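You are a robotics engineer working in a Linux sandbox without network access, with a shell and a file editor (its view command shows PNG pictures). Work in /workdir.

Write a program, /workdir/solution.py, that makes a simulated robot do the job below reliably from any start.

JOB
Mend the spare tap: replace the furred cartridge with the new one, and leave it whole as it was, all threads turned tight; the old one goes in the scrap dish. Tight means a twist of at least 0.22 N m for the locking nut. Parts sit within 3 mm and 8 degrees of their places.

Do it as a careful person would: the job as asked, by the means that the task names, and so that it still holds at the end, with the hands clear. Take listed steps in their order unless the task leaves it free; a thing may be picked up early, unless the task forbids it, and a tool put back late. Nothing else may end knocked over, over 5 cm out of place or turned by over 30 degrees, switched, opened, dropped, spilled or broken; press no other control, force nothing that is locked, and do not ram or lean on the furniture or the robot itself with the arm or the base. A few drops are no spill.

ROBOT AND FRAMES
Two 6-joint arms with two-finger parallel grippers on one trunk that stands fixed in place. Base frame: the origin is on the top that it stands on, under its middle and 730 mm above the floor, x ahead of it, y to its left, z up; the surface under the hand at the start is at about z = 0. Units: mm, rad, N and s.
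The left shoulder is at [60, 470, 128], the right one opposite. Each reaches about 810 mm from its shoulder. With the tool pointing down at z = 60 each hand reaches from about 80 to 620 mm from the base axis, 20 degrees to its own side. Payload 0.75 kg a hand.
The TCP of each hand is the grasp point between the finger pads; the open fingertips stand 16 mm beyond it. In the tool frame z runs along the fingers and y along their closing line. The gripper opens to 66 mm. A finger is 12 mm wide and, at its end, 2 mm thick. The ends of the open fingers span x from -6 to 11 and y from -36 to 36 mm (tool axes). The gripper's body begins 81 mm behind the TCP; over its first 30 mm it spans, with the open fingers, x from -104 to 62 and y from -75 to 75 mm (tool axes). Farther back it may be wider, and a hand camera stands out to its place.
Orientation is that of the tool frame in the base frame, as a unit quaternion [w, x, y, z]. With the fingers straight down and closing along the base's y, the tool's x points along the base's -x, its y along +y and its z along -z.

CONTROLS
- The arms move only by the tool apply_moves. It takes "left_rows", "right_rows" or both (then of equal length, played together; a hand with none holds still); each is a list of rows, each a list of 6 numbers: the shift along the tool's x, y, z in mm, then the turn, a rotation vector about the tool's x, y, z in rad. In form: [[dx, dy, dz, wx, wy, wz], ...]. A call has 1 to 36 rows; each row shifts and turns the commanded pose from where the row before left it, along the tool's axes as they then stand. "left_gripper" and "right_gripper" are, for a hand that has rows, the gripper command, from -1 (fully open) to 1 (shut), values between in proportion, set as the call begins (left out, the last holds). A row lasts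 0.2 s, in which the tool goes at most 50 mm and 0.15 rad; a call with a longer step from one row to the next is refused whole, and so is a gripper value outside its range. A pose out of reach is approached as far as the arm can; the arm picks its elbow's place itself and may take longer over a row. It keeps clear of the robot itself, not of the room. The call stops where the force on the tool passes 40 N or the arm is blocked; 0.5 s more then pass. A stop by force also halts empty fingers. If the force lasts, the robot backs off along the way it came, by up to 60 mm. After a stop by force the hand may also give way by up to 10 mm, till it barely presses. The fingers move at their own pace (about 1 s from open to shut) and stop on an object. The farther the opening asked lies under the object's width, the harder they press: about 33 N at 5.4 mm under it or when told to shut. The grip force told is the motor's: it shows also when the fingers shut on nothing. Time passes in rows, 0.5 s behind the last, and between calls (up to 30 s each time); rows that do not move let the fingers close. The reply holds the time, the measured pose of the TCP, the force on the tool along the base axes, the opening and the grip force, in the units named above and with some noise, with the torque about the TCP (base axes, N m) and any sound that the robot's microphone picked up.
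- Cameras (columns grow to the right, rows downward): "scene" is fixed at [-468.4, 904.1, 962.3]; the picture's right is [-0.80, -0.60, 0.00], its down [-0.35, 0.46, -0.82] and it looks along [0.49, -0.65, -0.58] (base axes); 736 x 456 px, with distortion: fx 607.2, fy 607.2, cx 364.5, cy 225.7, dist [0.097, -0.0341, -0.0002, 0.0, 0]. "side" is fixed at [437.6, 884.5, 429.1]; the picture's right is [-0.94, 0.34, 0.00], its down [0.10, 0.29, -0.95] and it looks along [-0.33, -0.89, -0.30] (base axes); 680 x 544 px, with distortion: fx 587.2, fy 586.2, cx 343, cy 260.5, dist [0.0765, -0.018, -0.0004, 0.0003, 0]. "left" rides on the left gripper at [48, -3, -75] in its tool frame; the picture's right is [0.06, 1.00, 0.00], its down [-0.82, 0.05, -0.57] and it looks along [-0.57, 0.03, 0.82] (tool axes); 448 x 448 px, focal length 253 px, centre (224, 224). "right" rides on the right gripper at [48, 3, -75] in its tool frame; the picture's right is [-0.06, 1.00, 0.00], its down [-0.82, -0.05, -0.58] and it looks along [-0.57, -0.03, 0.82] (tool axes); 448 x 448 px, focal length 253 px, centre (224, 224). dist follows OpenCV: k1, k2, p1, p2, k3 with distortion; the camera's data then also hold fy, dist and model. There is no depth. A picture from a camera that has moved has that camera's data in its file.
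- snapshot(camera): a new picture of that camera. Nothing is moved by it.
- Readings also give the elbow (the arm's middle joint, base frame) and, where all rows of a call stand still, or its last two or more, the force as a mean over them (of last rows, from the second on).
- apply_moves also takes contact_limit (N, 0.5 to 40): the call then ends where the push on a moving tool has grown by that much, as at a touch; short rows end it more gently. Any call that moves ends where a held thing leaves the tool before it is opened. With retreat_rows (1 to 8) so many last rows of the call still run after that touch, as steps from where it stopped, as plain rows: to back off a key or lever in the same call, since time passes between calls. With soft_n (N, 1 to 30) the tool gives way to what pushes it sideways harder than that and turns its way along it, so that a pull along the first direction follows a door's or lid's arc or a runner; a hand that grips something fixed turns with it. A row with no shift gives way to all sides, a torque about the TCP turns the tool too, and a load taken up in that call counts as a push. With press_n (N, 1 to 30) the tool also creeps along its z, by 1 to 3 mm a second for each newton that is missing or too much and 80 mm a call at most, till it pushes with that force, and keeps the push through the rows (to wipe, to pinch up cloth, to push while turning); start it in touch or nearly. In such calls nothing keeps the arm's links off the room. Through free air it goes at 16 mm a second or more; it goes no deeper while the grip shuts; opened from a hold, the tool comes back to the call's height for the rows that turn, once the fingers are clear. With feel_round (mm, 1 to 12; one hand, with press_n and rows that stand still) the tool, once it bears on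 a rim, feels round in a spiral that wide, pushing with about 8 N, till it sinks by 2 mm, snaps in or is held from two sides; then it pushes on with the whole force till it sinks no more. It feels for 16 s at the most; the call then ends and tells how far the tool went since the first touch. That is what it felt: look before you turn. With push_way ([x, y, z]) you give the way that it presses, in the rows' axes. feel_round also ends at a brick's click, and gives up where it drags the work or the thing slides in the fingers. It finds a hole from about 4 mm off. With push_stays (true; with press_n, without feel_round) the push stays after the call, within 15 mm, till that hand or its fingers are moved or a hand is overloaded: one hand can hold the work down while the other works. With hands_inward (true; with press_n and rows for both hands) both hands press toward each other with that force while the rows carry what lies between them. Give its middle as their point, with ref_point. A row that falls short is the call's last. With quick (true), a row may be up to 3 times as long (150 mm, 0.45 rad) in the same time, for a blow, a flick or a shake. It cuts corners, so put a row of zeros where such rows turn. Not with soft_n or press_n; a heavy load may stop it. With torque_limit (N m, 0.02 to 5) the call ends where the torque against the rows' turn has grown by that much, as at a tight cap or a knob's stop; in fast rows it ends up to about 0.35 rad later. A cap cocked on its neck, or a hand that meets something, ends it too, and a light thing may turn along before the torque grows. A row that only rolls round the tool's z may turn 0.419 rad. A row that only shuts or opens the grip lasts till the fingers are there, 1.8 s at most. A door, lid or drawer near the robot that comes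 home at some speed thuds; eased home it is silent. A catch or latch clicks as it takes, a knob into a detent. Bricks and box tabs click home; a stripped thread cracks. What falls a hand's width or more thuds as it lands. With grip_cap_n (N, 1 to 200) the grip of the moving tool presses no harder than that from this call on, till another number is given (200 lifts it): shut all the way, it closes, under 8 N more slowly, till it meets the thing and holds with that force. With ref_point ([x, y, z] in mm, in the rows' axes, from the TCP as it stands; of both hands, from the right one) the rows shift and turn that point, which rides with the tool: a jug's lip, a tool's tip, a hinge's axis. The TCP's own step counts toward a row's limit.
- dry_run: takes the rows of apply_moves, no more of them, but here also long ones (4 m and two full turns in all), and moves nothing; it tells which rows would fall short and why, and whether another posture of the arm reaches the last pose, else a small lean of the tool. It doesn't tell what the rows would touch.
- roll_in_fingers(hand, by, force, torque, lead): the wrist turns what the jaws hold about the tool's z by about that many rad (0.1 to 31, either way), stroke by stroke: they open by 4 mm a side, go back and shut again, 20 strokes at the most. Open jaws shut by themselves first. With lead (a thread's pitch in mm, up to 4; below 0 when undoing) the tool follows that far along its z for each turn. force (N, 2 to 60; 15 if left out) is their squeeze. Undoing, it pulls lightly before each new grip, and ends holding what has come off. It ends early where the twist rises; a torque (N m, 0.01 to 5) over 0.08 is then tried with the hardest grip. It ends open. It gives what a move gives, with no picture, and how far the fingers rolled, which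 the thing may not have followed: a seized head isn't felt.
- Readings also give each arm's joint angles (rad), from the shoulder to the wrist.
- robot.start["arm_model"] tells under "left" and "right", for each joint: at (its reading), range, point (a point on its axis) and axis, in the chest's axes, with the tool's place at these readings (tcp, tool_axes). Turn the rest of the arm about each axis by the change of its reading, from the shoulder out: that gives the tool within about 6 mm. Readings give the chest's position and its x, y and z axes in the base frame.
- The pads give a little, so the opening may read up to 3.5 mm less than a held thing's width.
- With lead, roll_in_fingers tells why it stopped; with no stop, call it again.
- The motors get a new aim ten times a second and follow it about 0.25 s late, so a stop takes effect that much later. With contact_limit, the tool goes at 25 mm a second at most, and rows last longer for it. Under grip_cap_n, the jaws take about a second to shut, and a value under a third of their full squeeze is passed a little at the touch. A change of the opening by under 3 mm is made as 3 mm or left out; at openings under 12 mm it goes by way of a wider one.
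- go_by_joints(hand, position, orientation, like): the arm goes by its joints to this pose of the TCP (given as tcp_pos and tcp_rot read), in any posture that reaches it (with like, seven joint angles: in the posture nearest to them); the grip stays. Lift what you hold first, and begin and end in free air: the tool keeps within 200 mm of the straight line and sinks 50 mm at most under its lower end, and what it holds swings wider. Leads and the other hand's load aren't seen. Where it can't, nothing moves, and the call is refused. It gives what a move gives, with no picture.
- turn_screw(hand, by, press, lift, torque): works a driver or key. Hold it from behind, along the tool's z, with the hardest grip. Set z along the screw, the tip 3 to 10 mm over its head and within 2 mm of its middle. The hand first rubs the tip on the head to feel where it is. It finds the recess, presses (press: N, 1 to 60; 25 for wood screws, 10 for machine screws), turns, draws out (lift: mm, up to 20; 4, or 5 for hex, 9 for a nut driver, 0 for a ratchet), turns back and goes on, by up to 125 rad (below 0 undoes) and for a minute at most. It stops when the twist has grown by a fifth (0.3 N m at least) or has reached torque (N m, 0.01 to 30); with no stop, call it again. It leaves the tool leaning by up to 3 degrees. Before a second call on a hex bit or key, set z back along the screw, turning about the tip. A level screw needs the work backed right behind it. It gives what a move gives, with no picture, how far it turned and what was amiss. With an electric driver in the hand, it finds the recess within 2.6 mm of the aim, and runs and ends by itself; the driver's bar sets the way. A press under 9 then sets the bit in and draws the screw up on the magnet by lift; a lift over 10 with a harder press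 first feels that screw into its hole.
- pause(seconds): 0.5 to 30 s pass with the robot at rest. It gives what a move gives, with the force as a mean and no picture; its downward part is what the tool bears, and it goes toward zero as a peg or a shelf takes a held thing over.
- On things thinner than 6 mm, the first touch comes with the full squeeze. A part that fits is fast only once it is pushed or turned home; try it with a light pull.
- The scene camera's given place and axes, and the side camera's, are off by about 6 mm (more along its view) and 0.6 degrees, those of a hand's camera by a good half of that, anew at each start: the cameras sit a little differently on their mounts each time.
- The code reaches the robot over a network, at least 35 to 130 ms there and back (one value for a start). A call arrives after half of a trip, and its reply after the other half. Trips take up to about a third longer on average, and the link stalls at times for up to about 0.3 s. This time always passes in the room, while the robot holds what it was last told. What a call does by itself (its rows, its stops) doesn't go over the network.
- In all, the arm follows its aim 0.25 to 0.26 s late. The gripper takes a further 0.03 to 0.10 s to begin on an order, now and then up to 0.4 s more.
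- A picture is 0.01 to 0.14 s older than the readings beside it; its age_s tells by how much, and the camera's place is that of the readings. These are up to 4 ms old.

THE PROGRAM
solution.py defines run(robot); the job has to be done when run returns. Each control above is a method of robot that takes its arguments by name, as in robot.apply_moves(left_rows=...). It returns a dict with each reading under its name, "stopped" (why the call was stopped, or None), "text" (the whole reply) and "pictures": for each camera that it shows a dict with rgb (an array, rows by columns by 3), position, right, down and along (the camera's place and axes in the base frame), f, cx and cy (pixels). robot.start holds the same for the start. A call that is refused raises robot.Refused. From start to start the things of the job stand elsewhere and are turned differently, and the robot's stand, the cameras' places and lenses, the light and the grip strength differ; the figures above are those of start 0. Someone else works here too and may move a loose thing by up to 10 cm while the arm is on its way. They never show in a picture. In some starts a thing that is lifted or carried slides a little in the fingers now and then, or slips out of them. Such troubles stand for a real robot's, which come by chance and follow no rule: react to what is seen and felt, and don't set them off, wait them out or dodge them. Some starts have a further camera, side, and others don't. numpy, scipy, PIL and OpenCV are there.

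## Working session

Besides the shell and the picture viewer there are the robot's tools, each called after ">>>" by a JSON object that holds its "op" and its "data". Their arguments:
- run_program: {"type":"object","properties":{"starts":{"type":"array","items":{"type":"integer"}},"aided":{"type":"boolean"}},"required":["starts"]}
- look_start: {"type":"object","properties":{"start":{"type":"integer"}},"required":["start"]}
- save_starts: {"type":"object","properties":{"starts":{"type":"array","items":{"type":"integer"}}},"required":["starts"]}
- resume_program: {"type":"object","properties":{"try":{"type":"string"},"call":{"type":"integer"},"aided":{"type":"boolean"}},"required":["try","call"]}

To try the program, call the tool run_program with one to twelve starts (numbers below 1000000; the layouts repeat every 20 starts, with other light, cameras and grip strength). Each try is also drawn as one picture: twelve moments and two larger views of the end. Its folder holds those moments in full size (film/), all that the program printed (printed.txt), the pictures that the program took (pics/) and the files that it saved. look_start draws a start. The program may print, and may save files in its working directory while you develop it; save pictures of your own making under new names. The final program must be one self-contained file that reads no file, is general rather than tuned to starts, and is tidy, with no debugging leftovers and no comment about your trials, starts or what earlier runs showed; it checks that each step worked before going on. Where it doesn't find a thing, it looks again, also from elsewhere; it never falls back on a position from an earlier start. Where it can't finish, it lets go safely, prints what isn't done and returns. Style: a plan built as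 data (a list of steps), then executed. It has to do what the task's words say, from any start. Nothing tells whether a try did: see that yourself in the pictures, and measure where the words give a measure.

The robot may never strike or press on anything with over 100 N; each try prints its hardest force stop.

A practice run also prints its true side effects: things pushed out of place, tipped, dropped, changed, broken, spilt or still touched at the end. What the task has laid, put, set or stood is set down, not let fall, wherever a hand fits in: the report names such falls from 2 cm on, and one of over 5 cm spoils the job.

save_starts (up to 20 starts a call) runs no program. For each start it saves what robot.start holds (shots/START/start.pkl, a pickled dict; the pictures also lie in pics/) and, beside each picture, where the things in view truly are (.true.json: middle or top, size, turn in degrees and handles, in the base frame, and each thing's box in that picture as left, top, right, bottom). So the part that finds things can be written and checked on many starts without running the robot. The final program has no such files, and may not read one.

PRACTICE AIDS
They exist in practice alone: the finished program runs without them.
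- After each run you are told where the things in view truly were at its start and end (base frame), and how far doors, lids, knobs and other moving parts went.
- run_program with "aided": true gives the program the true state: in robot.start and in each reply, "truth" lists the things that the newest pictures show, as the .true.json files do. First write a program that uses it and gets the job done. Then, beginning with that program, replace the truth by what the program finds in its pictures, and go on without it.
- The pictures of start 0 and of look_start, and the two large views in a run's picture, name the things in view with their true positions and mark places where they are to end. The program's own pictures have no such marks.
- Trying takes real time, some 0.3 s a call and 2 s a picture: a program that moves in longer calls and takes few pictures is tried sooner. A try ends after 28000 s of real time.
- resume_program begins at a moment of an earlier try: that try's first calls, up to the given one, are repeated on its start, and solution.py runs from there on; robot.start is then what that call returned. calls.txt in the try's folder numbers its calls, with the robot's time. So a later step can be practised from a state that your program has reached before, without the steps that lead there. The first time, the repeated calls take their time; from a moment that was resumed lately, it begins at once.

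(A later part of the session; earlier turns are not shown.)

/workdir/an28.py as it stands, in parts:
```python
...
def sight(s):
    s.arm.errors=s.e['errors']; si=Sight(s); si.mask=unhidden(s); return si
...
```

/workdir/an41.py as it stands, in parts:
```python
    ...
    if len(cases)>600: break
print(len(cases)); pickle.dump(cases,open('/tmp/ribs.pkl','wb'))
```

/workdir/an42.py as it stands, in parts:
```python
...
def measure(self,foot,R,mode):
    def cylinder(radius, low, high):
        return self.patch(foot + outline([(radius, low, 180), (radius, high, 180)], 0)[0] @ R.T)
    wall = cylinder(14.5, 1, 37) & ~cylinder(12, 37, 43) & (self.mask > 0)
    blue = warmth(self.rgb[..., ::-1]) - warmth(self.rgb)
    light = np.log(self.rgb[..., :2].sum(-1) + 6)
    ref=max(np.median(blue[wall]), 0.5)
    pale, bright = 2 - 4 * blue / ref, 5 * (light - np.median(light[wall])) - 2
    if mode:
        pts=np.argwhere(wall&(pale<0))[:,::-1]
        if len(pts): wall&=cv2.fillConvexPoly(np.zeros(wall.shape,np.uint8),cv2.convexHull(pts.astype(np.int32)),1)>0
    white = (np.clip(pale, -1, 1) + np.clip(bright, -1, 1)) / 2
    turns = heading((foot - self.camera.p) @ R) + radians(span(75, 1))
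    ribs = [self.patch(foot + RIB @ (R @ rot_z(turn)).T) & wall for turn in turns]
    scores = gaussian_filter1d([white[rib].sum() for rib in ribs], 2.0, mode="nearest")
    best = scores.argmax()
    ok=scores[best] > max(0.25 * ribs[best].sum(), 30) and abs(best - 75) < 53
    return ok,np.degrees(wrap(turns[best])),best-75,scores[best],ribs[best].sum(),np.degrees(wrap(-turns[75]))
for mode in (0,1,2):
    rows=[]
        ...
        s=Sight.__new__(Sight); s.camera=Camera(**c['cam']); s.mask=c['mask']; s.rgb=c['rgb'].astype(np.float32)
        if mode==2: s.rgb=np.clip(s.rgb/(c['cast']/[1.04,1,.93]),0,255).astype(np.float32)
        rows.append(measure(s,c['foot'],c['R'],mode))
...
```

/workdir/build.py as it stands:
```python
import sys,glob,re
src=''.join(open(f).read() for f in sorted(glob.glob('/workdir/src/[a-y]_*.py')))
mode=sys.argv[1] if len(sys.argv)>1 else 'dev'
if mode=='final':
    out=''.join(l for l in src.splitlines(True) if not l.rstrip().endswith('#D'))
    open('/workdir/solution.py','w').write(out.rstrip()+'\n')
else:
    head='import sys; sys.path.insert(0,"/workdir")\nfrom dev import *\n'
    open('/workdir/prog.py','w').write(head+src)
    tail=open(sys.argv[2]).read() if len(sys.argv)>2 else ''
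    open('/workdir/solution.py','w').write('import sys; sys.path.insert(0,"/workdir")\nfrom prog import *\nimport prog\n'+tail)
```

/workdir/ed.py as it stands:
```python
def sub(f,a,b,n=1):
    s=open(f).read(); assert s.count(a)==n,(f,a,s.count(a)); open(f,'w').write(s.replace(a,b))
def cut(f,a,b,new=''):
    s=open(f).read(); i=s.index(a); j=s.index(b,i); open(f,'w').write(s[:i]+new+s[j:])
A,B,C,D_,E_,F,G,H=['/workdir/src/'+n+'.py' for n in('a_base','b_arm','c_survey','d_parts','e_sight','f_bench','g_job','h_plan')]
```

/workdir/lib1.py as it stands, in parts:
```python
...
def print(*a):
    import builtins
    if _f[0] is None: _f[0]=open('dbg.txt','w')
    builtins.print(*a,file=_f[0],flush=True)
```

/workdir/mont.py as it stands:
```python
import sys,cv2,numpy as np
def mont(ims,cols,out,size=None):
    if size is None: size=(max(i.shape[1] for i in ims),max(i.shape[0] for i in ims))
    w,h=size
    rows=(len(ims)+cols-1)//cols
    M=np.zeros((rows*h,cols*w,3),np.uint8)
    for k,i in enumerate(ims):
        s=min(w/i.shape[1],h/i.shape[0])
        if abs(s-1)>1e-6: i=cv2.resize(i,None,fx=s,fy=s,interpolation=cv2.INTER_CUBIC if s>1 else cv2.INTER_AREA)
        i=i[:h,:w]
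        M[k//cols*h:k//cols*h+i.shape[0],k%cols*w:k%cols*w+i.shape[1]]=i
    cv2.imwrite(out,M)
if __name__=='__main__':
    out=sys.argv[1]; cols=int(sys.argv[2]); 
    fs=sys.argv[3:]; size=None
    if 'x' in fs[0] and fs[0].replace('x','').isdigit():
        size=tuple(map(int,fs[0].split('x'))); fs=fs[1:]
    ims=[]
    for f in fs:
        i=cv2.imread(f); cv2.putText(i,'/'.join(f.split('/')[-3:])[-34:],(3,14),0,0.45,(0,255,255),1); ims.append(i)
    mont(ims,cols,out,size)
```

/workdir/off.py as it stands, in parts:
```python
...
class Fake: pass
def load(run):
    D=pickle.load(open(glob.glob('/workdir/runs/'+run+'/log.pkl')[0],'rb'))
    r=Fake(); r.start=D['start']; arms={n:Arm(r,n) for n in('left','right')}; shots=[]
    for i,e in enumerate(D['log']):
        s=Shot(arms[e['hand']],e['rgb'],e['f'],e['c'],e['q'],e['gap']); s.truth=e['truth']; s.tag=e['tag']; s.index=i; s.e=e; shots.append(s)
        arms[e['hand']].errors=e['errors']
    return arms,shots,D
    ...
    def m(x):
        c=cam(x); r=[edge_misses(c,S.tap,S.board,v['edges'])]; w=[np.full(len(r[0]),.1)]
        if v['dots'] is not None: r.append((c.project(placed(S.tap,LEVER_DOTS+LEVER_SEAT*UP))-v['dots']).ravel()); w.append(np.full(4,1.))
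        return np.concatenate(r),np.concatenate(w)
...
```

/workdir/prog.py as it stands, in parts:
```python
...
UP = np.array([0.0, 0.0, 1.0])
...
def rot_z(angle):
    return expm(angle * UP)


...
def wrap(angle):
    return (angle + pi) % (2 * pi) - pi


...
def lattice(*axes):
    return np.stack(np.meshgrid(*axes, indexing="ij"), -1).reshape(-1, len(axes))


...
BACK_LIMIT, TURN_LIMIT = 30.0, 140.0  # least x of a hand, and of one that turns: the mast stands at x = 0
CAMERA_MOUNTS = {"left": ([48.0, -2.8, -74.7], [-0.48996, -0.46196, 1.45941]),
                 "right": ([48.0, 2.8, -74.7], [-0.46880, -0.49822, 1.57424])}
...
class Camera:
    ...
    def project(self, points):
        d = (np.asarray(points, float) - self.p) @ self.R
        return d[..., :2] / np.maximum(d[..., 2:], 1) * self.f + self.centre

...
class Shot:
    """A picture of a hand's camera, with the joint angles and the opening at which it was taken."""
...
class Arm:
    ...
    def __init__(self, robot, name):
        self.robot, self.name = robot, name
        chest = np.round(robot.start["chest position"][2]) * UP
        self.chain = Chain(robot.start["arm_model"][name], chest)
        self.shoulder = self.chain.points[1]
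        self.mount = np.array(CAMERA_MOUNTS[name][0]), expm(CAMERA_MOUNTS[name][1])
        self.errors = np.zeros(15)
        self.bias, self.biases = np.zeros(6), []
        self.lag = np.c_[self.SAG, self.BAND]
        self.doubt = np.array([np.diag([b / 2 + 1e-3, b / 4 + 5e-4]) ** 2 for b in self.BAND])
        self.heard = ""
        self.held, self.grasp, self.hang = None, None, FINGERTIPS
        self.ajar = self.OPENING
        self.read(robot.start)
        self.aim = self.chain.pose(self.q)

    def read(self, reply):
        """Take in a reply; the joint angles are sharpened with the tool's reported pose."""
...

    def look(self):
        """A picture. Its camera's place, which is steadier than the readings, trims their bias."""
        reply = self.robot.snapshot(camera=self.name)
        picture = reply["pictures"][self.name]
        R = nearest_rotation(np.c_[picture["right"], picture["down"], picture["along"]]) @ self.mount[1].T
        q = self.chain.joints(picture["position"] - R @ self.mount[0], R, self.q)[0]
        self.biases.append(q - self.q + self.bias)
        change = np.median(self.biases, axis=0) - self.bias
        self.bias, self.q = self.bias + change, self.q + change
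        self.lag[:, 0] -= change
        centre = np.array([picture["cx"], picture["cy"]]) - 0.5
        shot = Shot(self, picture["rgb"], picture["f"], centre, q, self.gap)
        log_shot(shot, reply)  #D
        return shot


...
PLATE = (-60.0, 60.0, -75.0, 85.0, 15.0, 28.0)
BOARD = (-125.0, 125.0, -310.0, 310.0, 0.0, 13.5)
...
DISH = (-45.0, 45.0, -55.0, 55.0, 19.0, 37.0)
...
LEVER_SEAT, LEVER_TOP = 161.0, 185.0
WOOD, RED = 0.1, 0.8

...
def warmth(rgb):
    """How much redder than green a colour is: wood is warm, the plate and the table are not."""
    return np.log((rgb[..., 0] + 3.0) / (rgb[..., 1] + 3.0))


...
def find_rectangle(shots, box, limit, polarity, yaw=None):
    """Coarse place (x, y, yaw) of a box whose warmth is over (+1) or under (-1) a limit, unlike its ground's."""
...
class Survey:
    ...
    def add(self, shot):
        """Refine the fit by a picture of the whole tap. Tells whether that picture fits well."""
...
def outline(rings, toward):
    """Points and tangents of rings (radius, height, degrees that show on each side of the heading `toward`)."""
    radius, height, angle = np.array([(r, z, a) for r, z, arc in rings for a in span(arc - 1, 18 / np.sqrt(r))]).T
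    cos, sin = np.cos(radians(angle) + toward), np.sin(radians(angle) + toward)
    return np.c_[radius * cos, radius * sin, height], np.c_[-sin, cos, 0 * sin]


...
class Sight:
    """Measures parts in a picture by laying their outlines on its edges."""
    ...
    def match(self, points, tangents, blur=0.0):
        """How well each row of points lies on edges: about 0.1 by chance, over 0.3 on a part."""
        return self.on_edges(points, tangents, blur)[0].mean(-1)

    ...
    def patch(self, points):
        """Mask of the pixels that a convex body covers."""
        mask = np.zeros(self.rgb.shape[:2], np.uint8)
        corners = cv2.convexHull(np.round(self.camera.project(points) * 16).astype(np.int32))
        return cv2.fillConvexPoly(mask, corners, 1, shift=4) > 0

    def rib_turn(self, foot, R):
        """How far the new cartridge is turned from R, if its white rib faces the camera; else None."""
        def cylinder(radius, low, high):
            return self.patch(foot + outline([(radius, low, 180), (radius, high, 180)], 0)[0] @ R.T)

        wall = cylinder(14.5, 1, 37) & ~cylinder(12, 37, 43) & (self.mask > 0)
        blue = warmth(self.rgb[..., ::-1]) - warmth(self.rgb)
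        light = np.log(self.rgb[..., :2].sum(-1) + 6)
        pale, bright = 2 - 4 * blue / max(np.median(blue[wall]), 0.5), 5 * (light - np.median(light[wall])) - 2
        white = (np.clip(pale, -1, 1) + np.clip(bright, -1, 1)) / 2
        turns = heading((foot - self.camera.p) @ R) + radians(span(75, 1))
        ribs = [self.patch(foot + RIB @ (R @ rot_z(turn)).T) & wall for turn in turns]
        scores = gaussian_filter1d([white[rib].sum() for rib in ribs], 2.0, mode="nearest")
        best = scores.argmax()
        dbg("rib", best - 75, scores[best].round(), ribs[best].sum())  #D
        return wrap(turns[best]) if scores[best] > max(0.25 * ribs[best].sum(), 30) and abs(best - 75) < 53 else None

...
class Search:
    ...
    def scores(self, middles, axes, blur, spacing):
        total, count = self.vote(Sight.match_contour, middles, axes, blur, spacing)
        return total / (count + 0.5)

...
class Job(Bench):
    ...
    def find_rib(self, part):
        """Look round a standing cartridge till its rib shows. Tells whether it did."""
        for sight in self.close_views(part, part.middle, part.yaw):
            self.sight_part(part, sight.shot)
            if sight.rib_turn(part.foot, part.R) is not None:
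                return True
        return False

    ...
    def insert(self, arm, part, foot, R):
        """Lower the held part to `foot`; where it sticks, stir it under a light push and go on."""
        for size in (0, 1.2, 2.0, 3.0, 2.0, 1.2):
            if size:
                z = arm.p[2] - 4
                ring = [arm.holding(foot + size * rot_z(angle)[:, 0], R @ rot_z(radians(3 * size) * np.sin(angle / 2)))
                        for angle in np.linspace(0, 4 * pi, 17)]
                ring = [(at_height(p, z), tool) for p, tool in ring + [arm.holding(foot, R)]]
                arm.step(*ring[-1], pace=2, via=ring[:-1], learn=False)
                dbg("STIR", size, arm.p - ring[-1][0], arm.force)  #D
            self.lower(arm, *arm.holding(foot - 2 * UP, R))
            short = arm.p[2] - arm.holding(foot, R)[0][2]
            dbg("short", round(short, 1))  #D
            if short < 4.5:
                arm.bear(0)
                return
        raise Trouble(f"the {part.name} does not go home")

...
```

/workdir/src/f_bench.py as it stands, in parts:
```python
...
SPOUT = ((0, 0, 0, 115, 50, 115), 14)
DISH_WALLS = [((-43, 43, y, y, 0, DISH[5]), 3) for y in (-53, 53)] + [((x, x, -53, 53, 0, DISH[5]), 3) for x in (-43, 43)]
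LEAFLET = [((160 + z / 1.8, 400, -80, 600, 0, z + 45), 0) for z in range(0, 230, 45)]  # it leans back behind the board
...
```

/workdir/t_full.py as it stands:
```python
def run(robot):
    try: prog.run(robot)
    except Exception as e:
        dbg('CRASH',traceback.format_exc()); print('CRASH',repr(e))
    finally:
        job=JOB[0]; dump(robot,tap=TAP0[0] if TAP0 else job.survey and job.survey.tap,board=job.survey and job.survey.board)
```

```bash
cd /workdir && python3 - <<'E'
s=open('an42.py').read()
s=s.replace("    if mode:\n","    if mode==1:\n")
s=s.replace("    turns = heading","    if mode in(3,5): white=np.minimum(white,np.clip((0.16-warmth(self.rgb))/0.04,-1,1))\n    turns = heading")
s=s.replace("    best = scores.argmax()\n","""    if mode in(4,5):
        U=lattice((-14.8,-15.0),(-2.3,2.3),(1.0,9.0))
        scores-=3*gaussian_filter1d([np.maximum(white,0)[self.patch(foot + U @ (R @ rot_z(turn)).T) & wall].sum() for turn in turns],2.0,mode='nearest')
    best = scores.argmax()
""")
s=s.replace("for mode in (0,1,2)","cases=[c for c in cases if c['run']!='030_start46']\nfor mode in (2,3,4,5)").replace("if mode==2:","if mode>=2:")
open('an42.py','w').write(s)
E
python3 an42.py
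```

```text
mode 2 n 575 ok 284 bad 5 miss 2 err sd 0.96
   038_start88 17 inspe [  1.  168.2 -50.   93.2 137.  141.8]
   038_start88 36 inspe [  1.  177.  -51.  104.5 157.  132. ]
   038_start88 37 above [  1. 153. -52.  66. 127. 155.]
   029_start42 58 held  [  0.   32.6 -11.    0.    0.  -43.6]
   024_start63 18 inspe [ 0.  68.7 75.  -0.7 16.   6.3]
   024_start63 19 inspe [   1.    90.1  -22.   260.5  321.  -112.1]
   024_start53 19 inspe [   1.    88.3  -34.   226.4  283.  -122.3]
mode 3 n 575 ok 281 bad 5 miss 5 err sd 0.96
   038_start88 17 inspe [  1.  166.2 -52.   59.9 122.  141.8]
   038_start88 36 inspe [  1.  176.  -52.   52.9 145.  132. ]
   038_start88 37 above [  1.  153.  -52.   62.7 127.  155. ]
   029_start42 58 held  [  0.   32.6 -11.    0.    0.  -43.6]
   026_start68 42 inspe [  0.  -80.9 -73.    6.2  19.    7.9]
   026_start68 43 above [  0.    0.   -6.   -4.6 140.   -6. ]
   024_start63 18 inspe [ 0.  68.7 75.  -0.7 16.   6.3]
   024_start63 19 inspe [   1.    90.1  -22.   260.5  321.  -112.1]
   024_start53 19 inspe [   1.    88.3  -34.   226.4  283.  -122.3]
   023_start56 30 above [ 0.  72.  70.   7.2 29.  -2. ]
mode 4 n 575 ok 259 bad 5 miss 25 err sd 1.18
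   038_start88 17 inspe [  1.  172.2 -46.   45.4 162.  141.8]
   038_start88 36 inspe [   1.  -179.   -47.    51.4  191.   132. ]
   038_start101 79 held  [  0.    0.9 -25.  169.2 689.  -25.9]
   031_start84 35 inspe [  0.   -0.2   3.   29.  141.    3.2]
   031_start83 38 held  [  0.    2.  -24.  169.6 778.  -26. ]
   031_start79 38 held  [  0.   -0.5 -28.  158.  803.  -27.5]
   031_start78 37 held  [  0.    0.1 -25.  101.5 762.  -25.1]
   029_start54 57 held  [  0.    1.3 -13.  144.3 685.  -14.3]
   029_start42 58 held  [  0.   32.6 -11.    0.    0.  -43.6]
   029_start42 61 above [  0.    1.4 -20.   55.4 297.  -21.4]
   029_start41 59 held  [  0.    2.1 -22.  108.3 781.  -24.1]
   029_start40 45 inspe [  0.    0.9   3.   60.5 287.    2.1]
   029_start40 48 held  [  0.    1.4 -10.  144.8 669.  -11.4]
   028_start50 64 held  [  0.    0.1   3.   97.4 720.    2.9]
mode 5 n 575 ok 254 bad 3 miss 28 err sd 1.18
   038_start88 17 inspe [  1.  166.2 -52.   47.3 122.  141.8]
   038_start101 79 held  [  0.    0.9 -25.  169.2 689.  -25.9]
   031_start84 35 inspe [  0.   -0.2   3.   29.  141.    3.2]
   031_start83 38 held  [  0.    2.  -24.  169.6 778.  -26. ]
   031_start79 38 held  [  0.   -0.5 -28.  158.  803.  -27.5]
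   031_start78 37 held  [  0.    0.1 -25.  101.5 762.  -25.1]
   029_start54 57 held  [  0.    1.3 -13.  144.3 685.  -14.3]
   029_start42 58 held  [  0.   32.6 -11.    0.    0.  -43.6]
   029_start42 61 above [  0.    1.4 -20.   55.4 297.  -21.4]
   029_start42 63 held  [  0.    1.2 -19.  176.2 708.  -20.2]
   029_start41 59 held  [  0.    2.1 -22.  108.3 781.  -24.1]
   029_start40 45 inspe [  0.    0.9   3.   60.5 287.    2.1]
   029_start40 48 held  [  0.    1.4 -10.  144.8 669.  -11.4]
   028_start50 64 held  [  0.    0.1   3.   97.4 720.    2.9]
```

```bash
cd /workdir && python3 - <<'E'
from off import *
cases=pickle.load(open('/tmp/ribs.pkl','rb')); ims=[]
for c in cases:
    if (c['run'],c['i']) in [('038_start88',17),('038_start88',36),('038_start88',37),('038_start88',33),('038_start88',48),('024_start63',19),('024_start53',19),('024_start63',18)]:
        cam=Camera(**c['cam']); m=cam.project(c['foot']+30*UP).astype(int); k=4
        im=cv2.resize(c['rgb'][m[1]-55:m[1]+55,m[0]-55:m[0]+55,::-1].copy(),None,fx=k,fy=k,interpolation=cv2.INTER_CUBIC)
        for p in cam.project(c['foot']+outline([(15,0,180),(14.75,37,180),(3.75,62,180)],0)[0]): cv2.circle(im,tuple(((p-m+55+.5)*k).astype(int)),1,(0,255,0),-1)
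        cv2.putText(im,f"{c['run']} {c['i']}",(3,14),0,0.45,(0,255,255),1); ims.append(im)
mont(ims,4,'v/a.png')
E
grep -E "^POSE (17|18|19|33|34|35|36|37) " runs/038_start88/dbg.txt
```

```text
POSE 17 inspect new cartridge | new cartridge 0.51 [155.8 -91.5  15. ] err [-0.3  0.1  0. ] yaw 170.2 tilt 0.0/0
POSE 18 inspect new cartridge | new cartridge 0.48 [154.6 -93.   15. ] err [-1.5 -1.5  0. ] yaw 0.1 tilt 0.0/0
POSE 19 inspect new cartridge | new cartridge 0.53 [155.9 -92.7  15. ] err [-0.2 -1.1  0. ] yaw 147.3 tilt 0.0/0
POSE 33 inspect new cartridge | new cartridge 0.55 [156.3 -91.7  15. ] err [ 0.2 -0.2  0. ] yaw 170.2 tilt 0.0/0
POSE 34 inspect new cartridge | new cartridge 0.48 [154.7 -92.3  15. ] err [-1.4 -0.8  0. ] yaw 170.2 tilt 0.0/0
POSE 35 inspect new cartridge | new cartridge 0.51 [155.1 -93.1  15. ] err [-1.  -1.6  0. ] yaw 170.2 tilt 0.0/0
POSE 36 inspect new cartridge | new cartridge 0.50 [155.7 -91.5  15. ] err [-0.4  0.   0. ] yaw 179.0 tilt 0.0/0
POSE 37 above new cartridge | new cartridge 0.52 [156.1 -91.4  15. ] err [-0.   0.1  0. ] yaw 157.1 tilt 0.0/0
```

View /workdir/v/a.png

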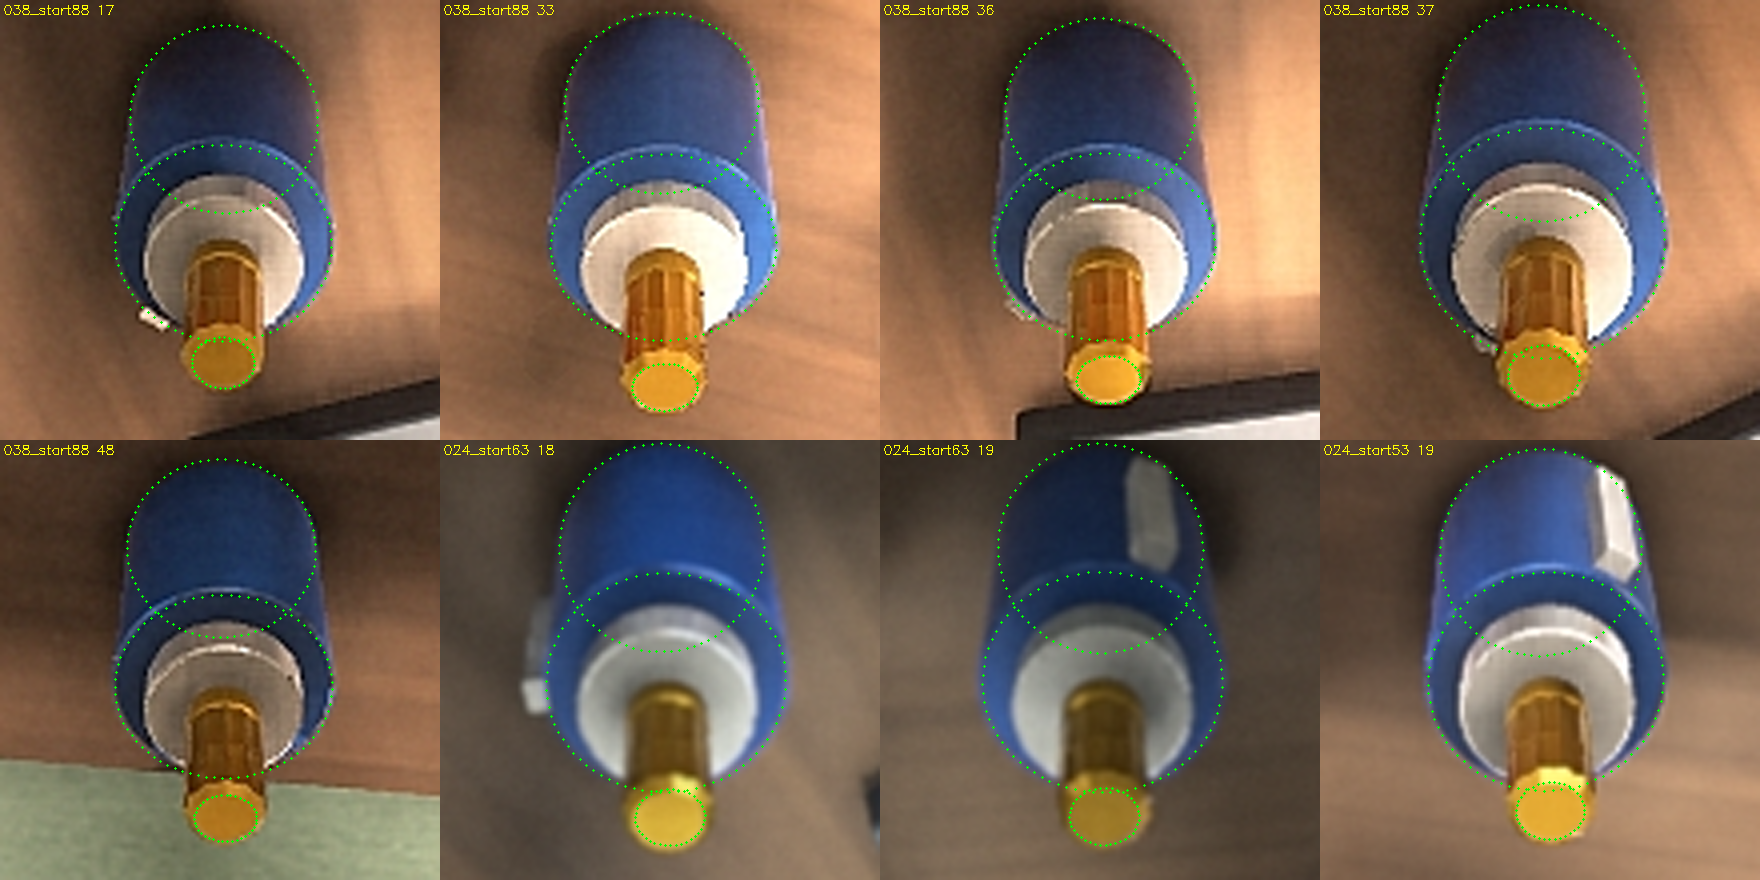

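```bash
cd /workdir && python3 - <<'E'
s=open('an42.py').read()
s=s[:s.index("cases=[c for c")]
s=s.replace("    return ok,","""    inner=ribs[best+(-18 if best>75 else 18)]&~ribs[best]
    G=np.log(self.rgb[...,1]+3)
    step=np.median(light[ribs[best]])-np.median(light[inner]) if ok else 0
    edge=self.match((foot+lattice((-14.8,-18.0),(-2.3,2.3),np.arange(14,34,1.))@(R@rot_z(turns[best])).T).reshape(4,-1,3),R[:,2],0.8)
    return step,edge.max(),ok,""")
s+='''
cases=[c for c in cases if c['run'] not in('030_start46','024_start63','024_start53')]
rows=[]
for c in cases:
    s=Sight.__new__(Sight); s.camera=Camera(**c['cam']); s.mask=c['mask']; s.rgb=np.clip(c['rgb']/(c['cast']/[1.04,1,.93]),0,255).astype(np.float32)
    gy, gx = np.gradient(cv2.GaussianBlur(np.log(s.rgb + 25), (0, 0), 0.9), axis=(0, 1))
    crest = cv2.dilate((gx * gx + gy * gy).sum(-1), np.ones((5, 5), np.uint8))
    edges = np.dstack([(gx * gx - gy * gy).sum(-1), (2 * gx * gy).sum(-1)])*(s.mask / (crest + 0.035 ** 2))[..., None]
    s.edges=lambda b: cv2.GaussianBlur(edges.astype(np.float32), (0, 0), b)
    rows.append(measure(s,c['foot'],c['R'],2))
r=np.array(rows,float); ok=r[:,2]>0; bad=ok&(abs(r[:,3])>15)
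np.set_printoptions(precision=2)
print('good step',np.percentile(r[ok&~bad,0],[0,1,5,50]),'edge',np.percentile(r[ok&~bad,1],[0,1,5,50])); print('bad',r[bad,:2])
'''
open('an43.py','w').write(s)
E
python3 an43.py
```

```text
good step [0.32 0.42 0.56 1.05] edge [0.34 0.41 0.48 0.61]
bad [[0.42 0.58]
 [0.43 0.59]
 [0.31 0.56]]
```

```bash
cd /workdir && awk '/^===== press the dome/{c++} c==1' runs/038_start90/dbg.txt | cut -c1-150 | grep -vE "^(follow|ease)" | head -75; echo ......; awk '/^===== press the dome/{c++} c==1' runs/038_start104/dbg.txt | cut -c1-150 | grep -vE "^(follow|ease)" | tail -32
```

```text
===== press the dome on 257
ROUTE dome board -> tap right [-0.  0.] [192.8 -52.9 119. ] 0.4133807831826937
r t 634.5 lee 25 to [ 244.1 -182.6   87. ] e [-2.  -0.6 -1.1] [-0.5 -0.7 -0.5] F [0.2 0.9 0.7] gap 64.2
r t 635.9 lee 20 to [ 244.1 -182.6   87. ] e [-1.  -0.3  0.1] [ 0.   0.3 -0.5] F [2.3 3.5 0.9] gap 64.2
POSE 47 above dome | dome 0.56 [ 244.3 -182.8   15. ] err [ 0.6 -0.3  0. ] yaw -0.0 tilt 0.0/0
r t 638.5 lee 25 to [ 244.3 -182.8   48. ] e [ 0.9  0.6 -0.6] [-0.  -0.2  0.1] F [-1.7 -4.9 -2.3] gap 64.2
r t 639.9 lee 20 to [ 244.3 -182.8   48. ] e [-0.5 -1.9  0.7] [-0.  -0.  -0.2] F [3.7 6.  0.3] gap 64.2
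r t 641.2 lee 15 to [ 244.3 -182.8   48. ] e [ 0.8  1.  -0.3] [-0.   0.1  0.1] F [ 2.5  1.2 -0.3] gap 64.2
r t 642.7 lee 12 to [ 244.3 -182.8   48. ] e [-0.2  0.1  0.9] [ 0.2  0.1 -0.2] F [-0.8 -0.9 -1.7] gap 64.2
shut 49.7 p [ 244.1 -182.5   47.2] F [2.2 2.7 0. ]
r t 647.0 lee 25 to [ 244.1 -182.5  220. ] e [-0.1 -0.5 -0.2] [-0.3  0.2 -0. ] F [-2.5 -5.1 -6. ] gap 49.7
r t 649.3 lee 25 to [ 209.  -111.8  220. ] e [0.8 1.5 0.8] [ 0.5  0.2 -0. ] F [0.6 0.8 0.6] gap 49.7
POSE 48 tap for dome | nut 0.45 [193.2 -53.  123. ] err [ 0.3 -0.1  0. ] yaw -108.2 tilt 0.0/0
tap [192.8 -53.3   0.2] [  0.4   0.4 123. ]
r t 651.6 lee 25 to [193.2 -53.  220. ] e [0.5 0.4 0.2] [0.2 0.2 0.3] F [-2.3 -6.9 -4.7] gap 49.7
POSE 49 held dome | dome 0.32 [192.4 -53.8 187.6] err [ 0.5 -1.   0.6] yaw 0.5 tilt 0.6/0
in hand [-0.4 -0.3  0.7] [ 0.   0.8 -0. ]
r t 654.7 lee 25 to [193.2 -52.7 187.3] e [ 1.1 -0.8 -0.3] [ 0.1  0.4 -0.4] F [ 0.6  2.  -1.1] gap 49.7
r t 656.1 lee 20 to [193.2 -52.7 187.3] e [ 0.4 -0.9 -0.3] [-0.1  0.  -0.1] F [1.8 6.2 3.4] gap 49.7
r t 657.5 lee 15 to [193.2 -52.7 187.3] e [-0.  -1.  -0.3] [-0.2  0.1 -0.1] F [2.7 8.1 4.6] gap 49.7
r t 658.9 lee 12 to [193.2 -52.7 187.3] e [-0.  -0.7 -0. ] [-0.1  0.  -0. ] F [2.1 6.4 2.1] gap 49.7
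r t 660.3 lee 10 to [193.2 -52.7 187.3] e [-0.5  0.1  0.9] [-0. -0.  0.] F [ 3.1 10.   4.7] gap 49.7
lower 31 [-0.5 -1.  -0.4] [ 0.3 -0.9 -2.6]
lower 25 [-0.3 -1.1 -0. ] [-1.6 -4.1 -3.2]
lower 19 [ 0.2 -1.4  0.3] [ 3.  10.8  3.9]
lower 12 [-0.3 -0.9  1.2] [-1.3 -4.8 -3.1]
lower 6 [ 0.1 -0.6  1.6] [ -3.8 -10.3  -5.2]
lower 0 [ 0.3 -0.3  7.2] [-2.  -4.4  4.6]
short 5.2
STIR 1.2 [-0.  -0.9  3.9] [ 3.3  9.7 10.1]
lower 4 [ 0.2 -0.8  3.8] [-1.1 -1.5  1.2]
lower 0 [ 0.3 -0.2  7. ] [0.6 0.4 6.1]
short 5.0
STIR 2.0 [-0.  -1.2  4.2] [0.4 0.6 1.6]
lower 4 [-0.2 -1.   3.6] [-3.6 -9.7 -4.6]
lower 0 [-0.  -0.4  7. ] [-1.2 -5.8  3.9]
short 5.0
STIR 3.0 [ 0.1 -0.4  4.1] [0.7 1.9 4.3]
lower 4 [ 0.1 -0.4  3.5] [0.4 2.2 4. ]
lower 0 [ 0.2 -0.3  7. ] [ 0.  -2.8  3.6]
short 5.0
STIR 2.0 [-0.  -1.   4.1] [ -2.7 -10.7  -4.1]
lower 4 [ 0.2 -0.6  3.5] [ 0.1 -0.4  1.8]
lower 0 [ 0.1 -0.3  6.9] [1.3 5.9 9.6]
short 4.9
STIR 1.2 [ 0.2 -0.6  4.4] [-1.1 -2.2  0.6]
lower 4 [ 0.1 -0.4  3.5] [ 3.4 10.2  7.7]
lower 0 [ 0.1 -0.4  7. ] [1.7 2.9 9.2]
short 5.0
TROUBLE the dome does not go home [('bring', 1299), ('mount', 1695), ('insert', 1725)] 299
bear 0 at [193.3 -53.1 156.4] F [ 0.1  0.2 -0.2] gap 49.7
shut 49.7 p [193.2 -53.2 156.5] F [ 0.3 -0.2 -1. ]
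r t 727.1 lee 25 to [193.2 -53.2 245. ] e [-0.4 -0.6  1.2] [ 0.1 -0.3  0.2] F [ 0.8  0.3 -1. ] gap 49.7
r t 731.5 lee 25 to [318.2 -71.5  78. ] e [ 0.2 -1.5 -1.3] [-0.1 -0.3  0.1] F [-0.8 -1.2  0.6] gap 49.7
lower 42 [-0.7  1.7  0.9] [1.7 2.4 0.9]
lower 36 [-0.2  2.1 -0.6] [1.8 2.6 0.7]
lower 30 [-0.   2.8  2.5] [-4.3 -6.8 -1.5]
lower 24 [-0.2  1.1 -0.9] [ 1.8  2.8 -0.6]
lower 18 [-0.2  1.2  1.6] [4.4 6.6 4.9]
lower 12 [-0.3  1.4  7.2] [-4.9 -7.8  4.2]
r t 747.2 lee 25 to [317.4 -70.3  90.2] e [0.9 0.4 3.1] [ 0.3 -0.4  0.1] F [-1.7 -4.2 -3.6] gap 65.5
r t 750.4 lee 25 to [316.5 -70.7 203. ] e [-0.5 -0.4 -1.1] [-0.1 -0.  -0.2] F [ -6.8 -11.5  -8.6] gap 65.5
......
shut 49.6 p [109.8 226.2  47.8] F [ 0.7 -0.4 -0.3]
l t 611.3 lee 25 to [109.8 226.2 162. ] e [-0.3 -1.2 -1.4] [ 0.5  0.1 -0.1] F [ 0.9 -2.1  1. ] gap 49.6
l t 614.7 lee 25 to [164.4 104.5 220. ] e [-4.4 -1.6  3.9] [-0.7 -0.3 -0.1] F [-2.9  7.8 -7. ] gap 49.6
POSE 54 tap for dome | nut 0.54 [148.6  44.9 123. ] err [-0.3 -1.2  0. ] yaw -19.6 tilt 0.0/0
tap [148.5  45.6   0.8] [  0.1  -0.7 123. ]
l t 616.9 lee 25 to [148.6  44.9 220. ] e [-2.6  1.2  0.8] [-0.1 -0.  -0.1] F [ 0.9 -4.5  2.2] gap 49.6
l t 618.2 lee 20 to [148.6  44.9 220. ] e [-0.7  1.1  1.9] [-0.2 -0.1 -0.1] F [ 2.3 -9.5  3.4] gap 49.6
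POSE 55 held dome | dome 0.31 [148.7  43.5 185.7] err [-0.3 -0.6  0.7] yaw 0.4 tilt 0.2/0
in hand [-0.6 -0.1  0.5] [0. 0. 0.]
l t 621.0 lee 25 to [149.2  45.  187.5] e [ 0.6 -1.4 -0.9] [-0. -0.  0.] F [-2.2  9.2 -6.6] gap 49.6
l t 622.4 lee 20 to [149.2  45.  187.5] e [-0.2 -0.1 -0.9] [ 0.   0.2 -0. ] F [ 0.1  4.8 -3.1] gap 49.6
l t 623.9 lee 15 to [149.2  45.  187.5] e [-0.5  0.4  0.5] [-0.2  0.  -0. ] F [ 0.5  1.2 -2.2] gap 49.6
l t 625.2 lee 12 to [149.2  45.  187.5] e [0.1 0.7 0.4] [-0.  -0.1 -0. ] F [ 1.8 -9.5  3.8] gap 49.6
l t 626.6 lee 10 to [149.2  45.  187.5] e [ 0.2 -0.3  0.7] [-0.1 -0.1  0. ] F [ 0.7 -3.4 -0.8] gap 49.6
lower 31 [ 0.4  0.5 -0.9] [-0.1  5.1 -4.2]
lower 25 [ 0.2  0.8 -0. ] [ 0.1  2.4 -2.4]
lower 19 [-0.   0.1  1.3] [ 1.1 -4.3  1.5]
lower 12 [-0.3  1.  -0.1] [-2.1  8.5 -6.5]
lower 6 [ 0.3 -0.   0.8] [ 0.6 -5.2  1.6]
lower 0 [-0.   0.2  3.5] [ 0.6 -0.6  3.3]
short 1.5
bear 0 at [149.2  45.3 153.1] F [ 1.9 -6.   3.8] gap 49.6
l t 642.8 lee 25 to [149.1  45.1 191. ] e [-0.1 -0.  -0.2] [ 0.1  0.  -0. ] F [ 0.7 -6.6  2.1] gap 65.5
l t 645.8 lee 25 to [148.6  44.9 181. ] e [-0.8 -0.3 -0.5] [-0.1 -0.1  0. ] F [-1.3  6.7 -4.8] gap 31.6
bear -5 at [148.9  43.8 178. ] F [ 0.5 -3.8 12.3] gap 31.6
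bear -10 at [148.9  43.9 177.8] F [ 1.8 -8.6 20.9] gap 31.4
bear -15 at [148.8  44.  177.8] F [-0.1 -1.6 18.8] gap 31.4
bear -20 at [148.8  44.  177.7] F [ 2.2 -7.6 25.9] gap 31.4
STOP stopped in row 5 (left hand): the force on the tool passed its limit at 40 N (the readings are from after the stop); the commanded pose is now th
TROUBLE stopped in row 5 (left hand): the force on the tool passed its limit at 40 N (the readings are from after the stop); the commanded pose is now
bear 0 at [148.6  44.1 179.2] F [-0.8  3.4 -1.1] gap 31.4
l t 659.5 lee 25 to [148.4  44.8 219.4] e [-0.3  0.3  2. ] [-0.2  0.   0.9] F [ 0.8 -3.6  0.2] gap 31.6
```

```bash
cd /workdir && for r in runs/03[0-8]*; do [ -f $r/dbg.txt ] && awk -v r=${r:5} '/^===== press the dome/{f="D"} /^===== press the lever/{f="L"} /^===== take the hands/{f=""} f&&/^short/{sh=sh" "$2} f&&/^bear -/{g=$2; gsub(/[\[\]]/," "); z=$6; F=$10} f&&/heard.*snap/{sn=sn "s"} f&&/^STOP/{sn=sn "STOP"} f&&/^sits/{printf "%s %s short%s give %s z %s F %s %s sits %s\n", r,f,sh,g,z,F,sn,substr($0,13,22); sh="";g="";sn="";z="";F=""}' $r/dbg.txt; done > /tmp/p.txt; grep " D " /tmp/p.txt | cut -c1-130; grep -A22 "^STOP.*40 N" runs/038_start104/dbg.txt | cut -c1-140 | tail -18
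```

```text
030_start44 D short 1.7 give -15 z 177. F 26.1 s sits [ 0.6, -0.5, -0.2]), n
030_start46 D short 1.7 give -15 z 177.6 F 18.3 s sits [ 0.6,  0.8, -0.1]), n
030_start51 D short 1.2 give -15 z 176.6 F 19.4 s sits [ 0.6,  0.9, -0.4]), n
030_start53 D short 1.1 give -15 z 176.5 F 18.8 s sits [ 0.8,  0.1, -0.8]), n
030_start57 D short 1.9 give -15 z 177.6 F 25.2 s sits [ 0.4,  0.8, -0.6]), n
031_start76 D short 30.4 1.2 give -15 z 176.9 F 27. s sits [ 0.9,  0.5, -0.6]), n
031_start77 D short 1.3 give -15 z 176.9 F 18.7 s sits [ 0.5,  0.7, -0.2]), n
031_start78 D short 1.2 give -15 z 177.5 F 25.9 s sits [ 0.5,  0.4, -0.8]), n
031_start79 D short 1.6 give -15 z 176.3 F 15.8 s sits [ 0.4, -0.1, -0.4]), n
031_start80 D short 1.8 give -15 z 177.5 F 22.5 s sits [ 0.4,  0.8, -0.3]), n
031_start81 D short 3.9 give -20 z 176.7 F 26.8 s sits [ 0.3,  0.2, -0.1]), n
031_start82 D short 1.1 give -15 z 176.6 F 23.9 s sits [ 0.7,  0.5, -0.4]), n
031_start83 D short 1.7 give -20 z 177.2 F 20.5 s sits [0.3, 0.4, 0.1]), np.f
031_start84 D short 1.3 give -15 z 176.7 F 23. s sits [ 0.6,  0.7, -0.5]), n
031_start85 D short 1.3 give -15 z 176.6 F 22.6 s sits [ 0.9,  0.9, -0.6]), n
031_start86 D short 1.4 give -15 z 177.4 F 22.4 s sits [ 0.9,  0.4, -0.2]), n
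031_start87 D short 1.4 give -15 z 176.5 F 20.8 s sits [0.7, 0.6, 0.1]), np.f
038_start100 D short 1.9 give -20 z 176.8 F 26. s sits [0.3, 0.4, 0.3]), np.f
038_start101 D short 1.4 give -15 z 176.9 F 19.9 s sits [ 0.8,  0.3, -0.5]), n
038_start102 D short 1.3 give -15 z 177. F 25.1 s sits [ 0.6,  0.6, -0.3]), n
038_start103 D short 1.2 give -20 z 177.3 F 22.9 s sits [ 0.7,  0.6, -0.8]), n
038_start104 D short 1.5 1.5 give -15 z 177. F 24.6 STOPs sits [ 0. ,  0.7, -0.1]), n
038_start105 D short 1.0 give -20 z 175.9 F 27.3 s sits [ 0.4,  0.1, -0.8]), n
038_start106 D short 30.6 1.5 give -20 z 177. F 21.6 s sits [ 0.7,  0.3, -0.5]), n
038_start107 D short 1.9 give -20 z 176.4 F 22.1 s sits [ 0.6,  0.4, -0.4]), n
038_start108 D short 1.8 give -15 z 177.7 F 24.8 s sits [0.5, 0.2, 0.2]), np.f
038_start88 D short 1.8 give -15 z 178.4 F 24.2 s sits [ 0.8,  0.8, -0.5]), n
038_start90 D short 5.2 5.0 5.0 5.0 4.9 5.0 2.0 give -15 z 178.2 F 26.6 s sits [ 0.2, -0.6,  0. ]), n
038_start92 D short 1.3 give -15 z 177.1 F 22.7 s sits [ 1.1,  0.5, -0.8]), n
ease 1.0 1.0
ROUTE dome tap -> tap left [-0.  0.] [148.6  44.9 119. ] 0.8202963171584751
l t 663.6 lee 25 to [148.6  44.9 191. ] e [-0.2  0.2 -0.3] [-0.1  0.   1.3] F [ 2.6 -6.8  2.3] gap 65.5
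l t 665.0 lee 20 to [148.6  44.9 191. ] e [ 0.3 -0.1  0.1] [-0.  -0.1  0.5] F [ 1.3 -5.3  0.8] gap 65.5
follow 124 124 [-0.1  0.6 -0.2]
POSE 57 above dome | dome 0.38 [149.1  45.8 119. ] err [ 0.2 -0.3 -1. ] yaw 1.1 tilt 0.0/0
tap [148.6  45.6   0.6] [  0.5   0.3 119. ]
l t 667.5 lee 25 to [149.1  45.8 152. ] e [-0.4 -1.  -1. ] [-0.1  0.  -0. ] F [-0.8  6.4 -4. ] gap 65.5
l t 668.9 lee 20 to [149.1  45.8 152. ] e [ 0.8  0.2 -0.3] [0.1 0.  0.2] F [-0.8  7.6 -3.5] gap 65.5
l t 670.2 lee 15 to [149.1  45.8 152. ] e [-0.2  0.6 -0.3] [ 0.1 -0.   0.2] F [-1.   4.4 -3.8] gap 65.5
shut 49.6 p [149.3  45.2 152.5] F [-0.6  4.6 -0.4]
l t 674.0 lee 25 to [149.1  45.8 164.5] e [-0.3  0.4  1.8] [-0.3 -0.1  0.2] F [ 1.5 -2.7 -1.8] gap 49.6
l t 677.0 lee 25 to [149.4  45.4 220. ] e [-0.2 -0.6 -0.3] [-0.   0.1  0.2] F [-0.4  1.2 -0.9] gap 49.6
l t 679.1 lee 25 to [164.3 105.1 220. ] e [ 0.7  0.4 -0.8] [0.2 0.  0.4] F [ 1.  -1.8  0.1] gap 49.6
follow 37 35 [-0.1 -0.4  0. ]
POSE 58 tap for dome | nut 0.55 [149.  45. 123.] err [ 0.1 -1.1  0. ] yaw -19.9 tilt 0.0/0
tap [149.   45.5   0.6] [  0.   -0.5 123. ]
l t 681.4 lee 25 to [149.  45. 220.] e [-0.5 -0.8  0.1] [-0.1  0.  -0.1] F [ 0.2 -2.8  1.2] gap 49.6
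```

```bash
cd /workdir && cp -r src old/src_038 && python3 - <<'E'
from ed import *
sub(B,'''CAMERA_MOUNTS = {''','''FINGER_TINT = np.array([1.04, 1.0, 0.93])
CAMERA_MOUNTS = {''')
sub(B,'''        self.bias, self.biases = np.zeros(6), []
''','''        self.bias, self.biases, self.casts = np.zeros(6), [], []
''')
sub(B,'''    def look(self):
''','''    def balanced(self, rgb):
        """A picture freed of the camera's colour cast, which shows on the fingers in its lower corners."""
        fingers = np.hstack([rgb[-60:, :50], rgb[-60:, -50:]]).mean((0, 1)) + 1
        self.casts.append(fingers / fingers[1] / FINGER_TINT)
        return np.minimum(rgb / np.median(self.casts, axis=0) + 0.5, 255).astype(np.uint8)

    def look(self):
''')
sub(B,'Shot(self, picture["rgb"],','Shot(self, self.balanced(picture["rgb"]),')
sub(C,'WOOD, RED = 0.1, 0.8','WOOD, RED = 0.11, 0.55  # least warmth of the board, and of the dish')
sub(E_,'''    def rib_turn(self, foot, R):
        """How far the new cartridge is turned from R, if its white rib faces the camera; else None."""''','''    def rib_turn(self, foot, R, within=53):
        """How far the new cartridge is turned from R, if its rib faces the camera within so many degrees."""''')
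sub(E_,'''        return wrap(turns[best]) if scores[best] > max(0.25 * ribs[best].sum(), 30) and abs(best - 75) < 53 else None''','''        clear = scores[best] > max(0.25 * ribs[best].sum(), 30)
        return wrap(turns[best]) if clear and abs(best - 75) < within else None''')
sub(G,'''        """Look round a standing cartridge till its rib shows. Tells whether it did."""''','''        """Look round a standing cartridge till its rib shows, and not just a sheen on its flank."""''')
sub(G,'if sight.rib_turn(part.foot, part.R) is not None:','if sight.rib_turn(part.foot, part.R, within=43) is not None:')
sub(G,'if short < 4.5:','if short < max(4.5, (part.entry - foot[2]) / 4.5):')
sub(F,'''DISH_WALLS = [((-43, 43, y, y, 0, DISH[5]), 3) for y in (-53, 53)] + [((x, x, -53, 53, 0, DISH[5]), 3) for x in (-43, 43)]''',
'''DISH_WALLS = [((*wall, 0, DISH[5]), 3) for s in (-1, 1) for wall in ((-43, 43, 53 * s, 53 * s), (43 * s, 43 * s, -53, 53))]''')
E
grep -n "DISH_WALLS =" src/f_bench.py | awk '{print length}'
cat > an44.py <<'E'
from off import *
import re,sys
seen=set(); res={}
for run in sorted(glob.glob('runs/0[23][0-9]_start*'))[::-1]:
    st=int(run.split('start')[1])
    if st in seen or len(seen)>=44: continue
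    try: arms,shots,D=load(run[5:])
    except Exception as e: continue
    if D.get('board') is None: continue
    seen.add(st)
    ov=[i for i,s in enumerate(shots) if s.tag.startswith('above old')]
    if not ov: continue
    sv=[s for s in shots if s.tag=='survey']; first=[s for s in sv if s.arm is sv[0].arm]
    held=[]
    for s in shots[ov[0]+1:]:
        if s.tag!='wide' or s.e['held'] is None: break
        held.append(s)
    row=[]
    for bal,red,wood in((0,.8,.1),(1,.55,.11)):
        if bal:
            for s in shots: s.rgb=s.arm.balanced(s.rgb)
        out=[]
        prog.dbg=lambda *a: out.append(a[1])
        find_rectangle(first,BOARD,wood/2,1); find_rectangle(sv[-3:],PLATE,wood,-1,D['tap'][2]); find_rectangle(sv[::-1][:2],DISH,red,1);find_rectangle(sv[::-1][:3],DISH,red,1)
        if held: find_rectangle(held[:1],DISH,red,1)
        row.append(out)
    print(st,' '.join('%s %.2f>%.2f'%(n,a[0],b[0]) for n,a,b in zip(('board','plate','dish2','dish3','held'),*row)),row[1][3][1][:2],row[1][-1][1][:2],flush=True)
E
python3 build.py dev t_full.py; python3 an44.py
```

```text
125
92 board 0.94>1.01 plate 0.87>0.89 dish2 0.83>0.76 dish3 0.86>0.81 held 0.20>0.92 [ 186. -174.] [ 186. -177.]
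90 board 0.87>0.87 plate 0.56>0.52 dish2 0.58>0.62 dish3 0.58>0.62 held 0.31>0.94 [ 168. -264.] [ 162. -282.]
88 board 0.96>0.99 plate 0.70>0.85 dish2 0.88>0.81 dish3 0.89>0.77 held 0.67>0.99 [ 123. -177.] [ 126. -183.]
108 board 0.86>0.98 plate 0.59>0.96 dish2 0.84>0.82 dish3 0.88>0.81 held 0.21>1.00 [ 120. -177.] [ 120. -180.]
107 board 0.84>0.89 plate 0.27>0.93 dish2 0.70>0.76 dish3 0.73>0.77 held 0.04>1.05 [ 189. -177.] [ 189. -180.]
106 board 0.94>0.99 plate 0.83>0.90 dish2 0.85>0.78 dish3 0.89>0.79 held 0.19>0.96 [ 129. -180.] [ 129. -180.]
105 board 0.87>0.99 plate 0.96>0.89 dish2 0.89>0.79 dish3 0.92>0.78 held 0.50>1.06 [ 201. -168.] [ 201. -177.]
104 board 1.03>0.96 plate 0.59>0.93 dish2 0.79>0.80 dish3 0.83>0.84 held 0.20>1.00 [ 150. -171.] [ 150. -174.]
103 board 0.86>0.92 plate 0.96>0.91 dish2 0.89>0.90 dish3 0.93>0.95 held 0.11>0.99 [ 195. -162.] [ 195. -171.]
102 board 0.95>0.94 plate 0.31>0.89 dish2 0.75>0.81 dish3 0.82>0.83 held 0.13>1.04 [ 138. -174.] [ 138. -180.]
101 board 0.96>0.93 plate 0.66>0.86 dish2 0.73>0.85 dish3 0.79>0.88 held 0.23>1.05 [ 192. -159.] [ 189. -168.]
100 board 0.90>0.78 plate 0.74>0.93 dish2 0.90>0.83 dish3 0.92>0.85 held 0.04>0.92 [ 102. -177.] [ 102. -180.]
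87 board 0.71>0.93 plate 0.28>0.76 dish2 0.64>0.76 dish3 0.70>0.78 held 0.05>0.89 [ 189. -177.] [ 189. -180.]
86 board 0.98>1.00 plate 0.89>0.86 dish2 0.87>0.76 dish3 0.90>0.79 held 0.42>0.96 [ 126. -177.] [ 129. -180.]
85 board 1.00>1.00 plate 0.98>0.86 dish2 0.89>0.83 dish3 0.94>0.89 held 0.72>1.08 [ 198. -168.] [ 198. -177.]
84 board 1.05>1.05 plate 0.85>0.90 dish2 0.81>0.81 dish3 0.84>0.86 held 0.23>1.02 [ 150. -171.] [ 150. -174.]
83 board 0.89>0.91 plate 0.86>0.82 dish2 0.88>0.92 dish3 0.90>0.96 held 0.05>0.78 [ 195. -162.] [ 195. -168.]
82 board 0.94>0.92 plate 0.94>0.88 dish2 0.87>0.83 dish3 0.93>0.87 held 0.62>0.93 [ 135. -177.] [ 135. -180.]
81 board 0.94>0.91 plate 0.96>0.90 dish2 0.89>0.75 dish3 0.93>0.78 held 0.69>1.08 [ 192. -159.] [ 192. -168.]
80 board 0.83>0.85 plate 0.90>0.74 dish2 0.95>0.86 dish3 0.96>0.88 held 0.61>0.82 [  99. -177.] [ 102. -180.]
79 board 0.99>0.98 plate 0.62>0.53 dish2 0.73>0.77 dish3 0.74>0.77 held 0.06>0.62 [ 207. -276.] [ 195. -282.]
78 board 1.03>1.05 plate 0.96>0.91 dish2 0.90>0.75 dish3 0.91>0.74 held 0.45>0.93 [ 135. -171.] [ 147. -183.]
77 board 1.00>1.02 plate 0.89>0.87 dish2 0.84>0.78 dish3 0.90>0.81 [ 153. -174.] [ 153. -174.]
76 board 0.89>0.95 plate 0.33>0.93 dish2 0.74>0.75 dish3 0.78>0.74 held 0.21>1.06 [ 147. -171.] [ 138. -180.]
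57 board 1.05>1.06 plate 0.90>0.85 dish2 0.83>0.77 dish3 0.86>0.81 [ 153. -174.] [ 153. -174.]
53 board 1.04>1.06 plate 0.89>0.89 dish2 0.86>0.82 dish3 0.90>0.86 [ 144. -171.] [ 144. -171.]
51 board 0.99>0.99 plate 0.92>0.91 dish2 0.80>0.82 dish3 0.85>0.83 [ 129. -144.] [ 129. -144.]
46 board 1.00>0.99 plate 0.85>0.87 dish2 0.85>0.75 dish3 0.87>0.75 held 0.20>0.98 [ 129. -177.] [ 129. -177.]
44 board 0.98>1.03 plate 1.00>0.85 dish2 0.89>0.76 dish3 0.94>0.77 held 0.75>0.93 [ 150. -174.] [ 150. -174.]
54 board 1.07>1.07 plate 0.89>0.86 dish2 0.86>0.82 dish3 0.90>0.81 held 0.07>0.66 [ 138. -174.] [ 138. -177.]
50 board 0.83>0.88 plate 0.78>0.44 dish2 0.50>0.54 dish3 0.50>0.54 held 0.26>0.82 [ 165. -261.] [ 159. -282.]
73 board 1.04>1.04 plate 0.89>0.77 dish2 0.83>0.83 dish3 0.89>0.87 held 0.55>0.98 [ 144. -174.] [ 144. -177.]
72 board 0.75>0.96 plate 0.59>0.74 dish2 0.80>0.75 dish3 0.85>0.74 held 0.37>0.89 [ 195. -168.] [ 186. -177.]
71 board 0.97>0.98 plate 0.85>0.90 dish2 0.85>0.80 dish3 0.88>0.86 held 0.32>0.92 [ 126. -144.] [ 129. -153.]
```

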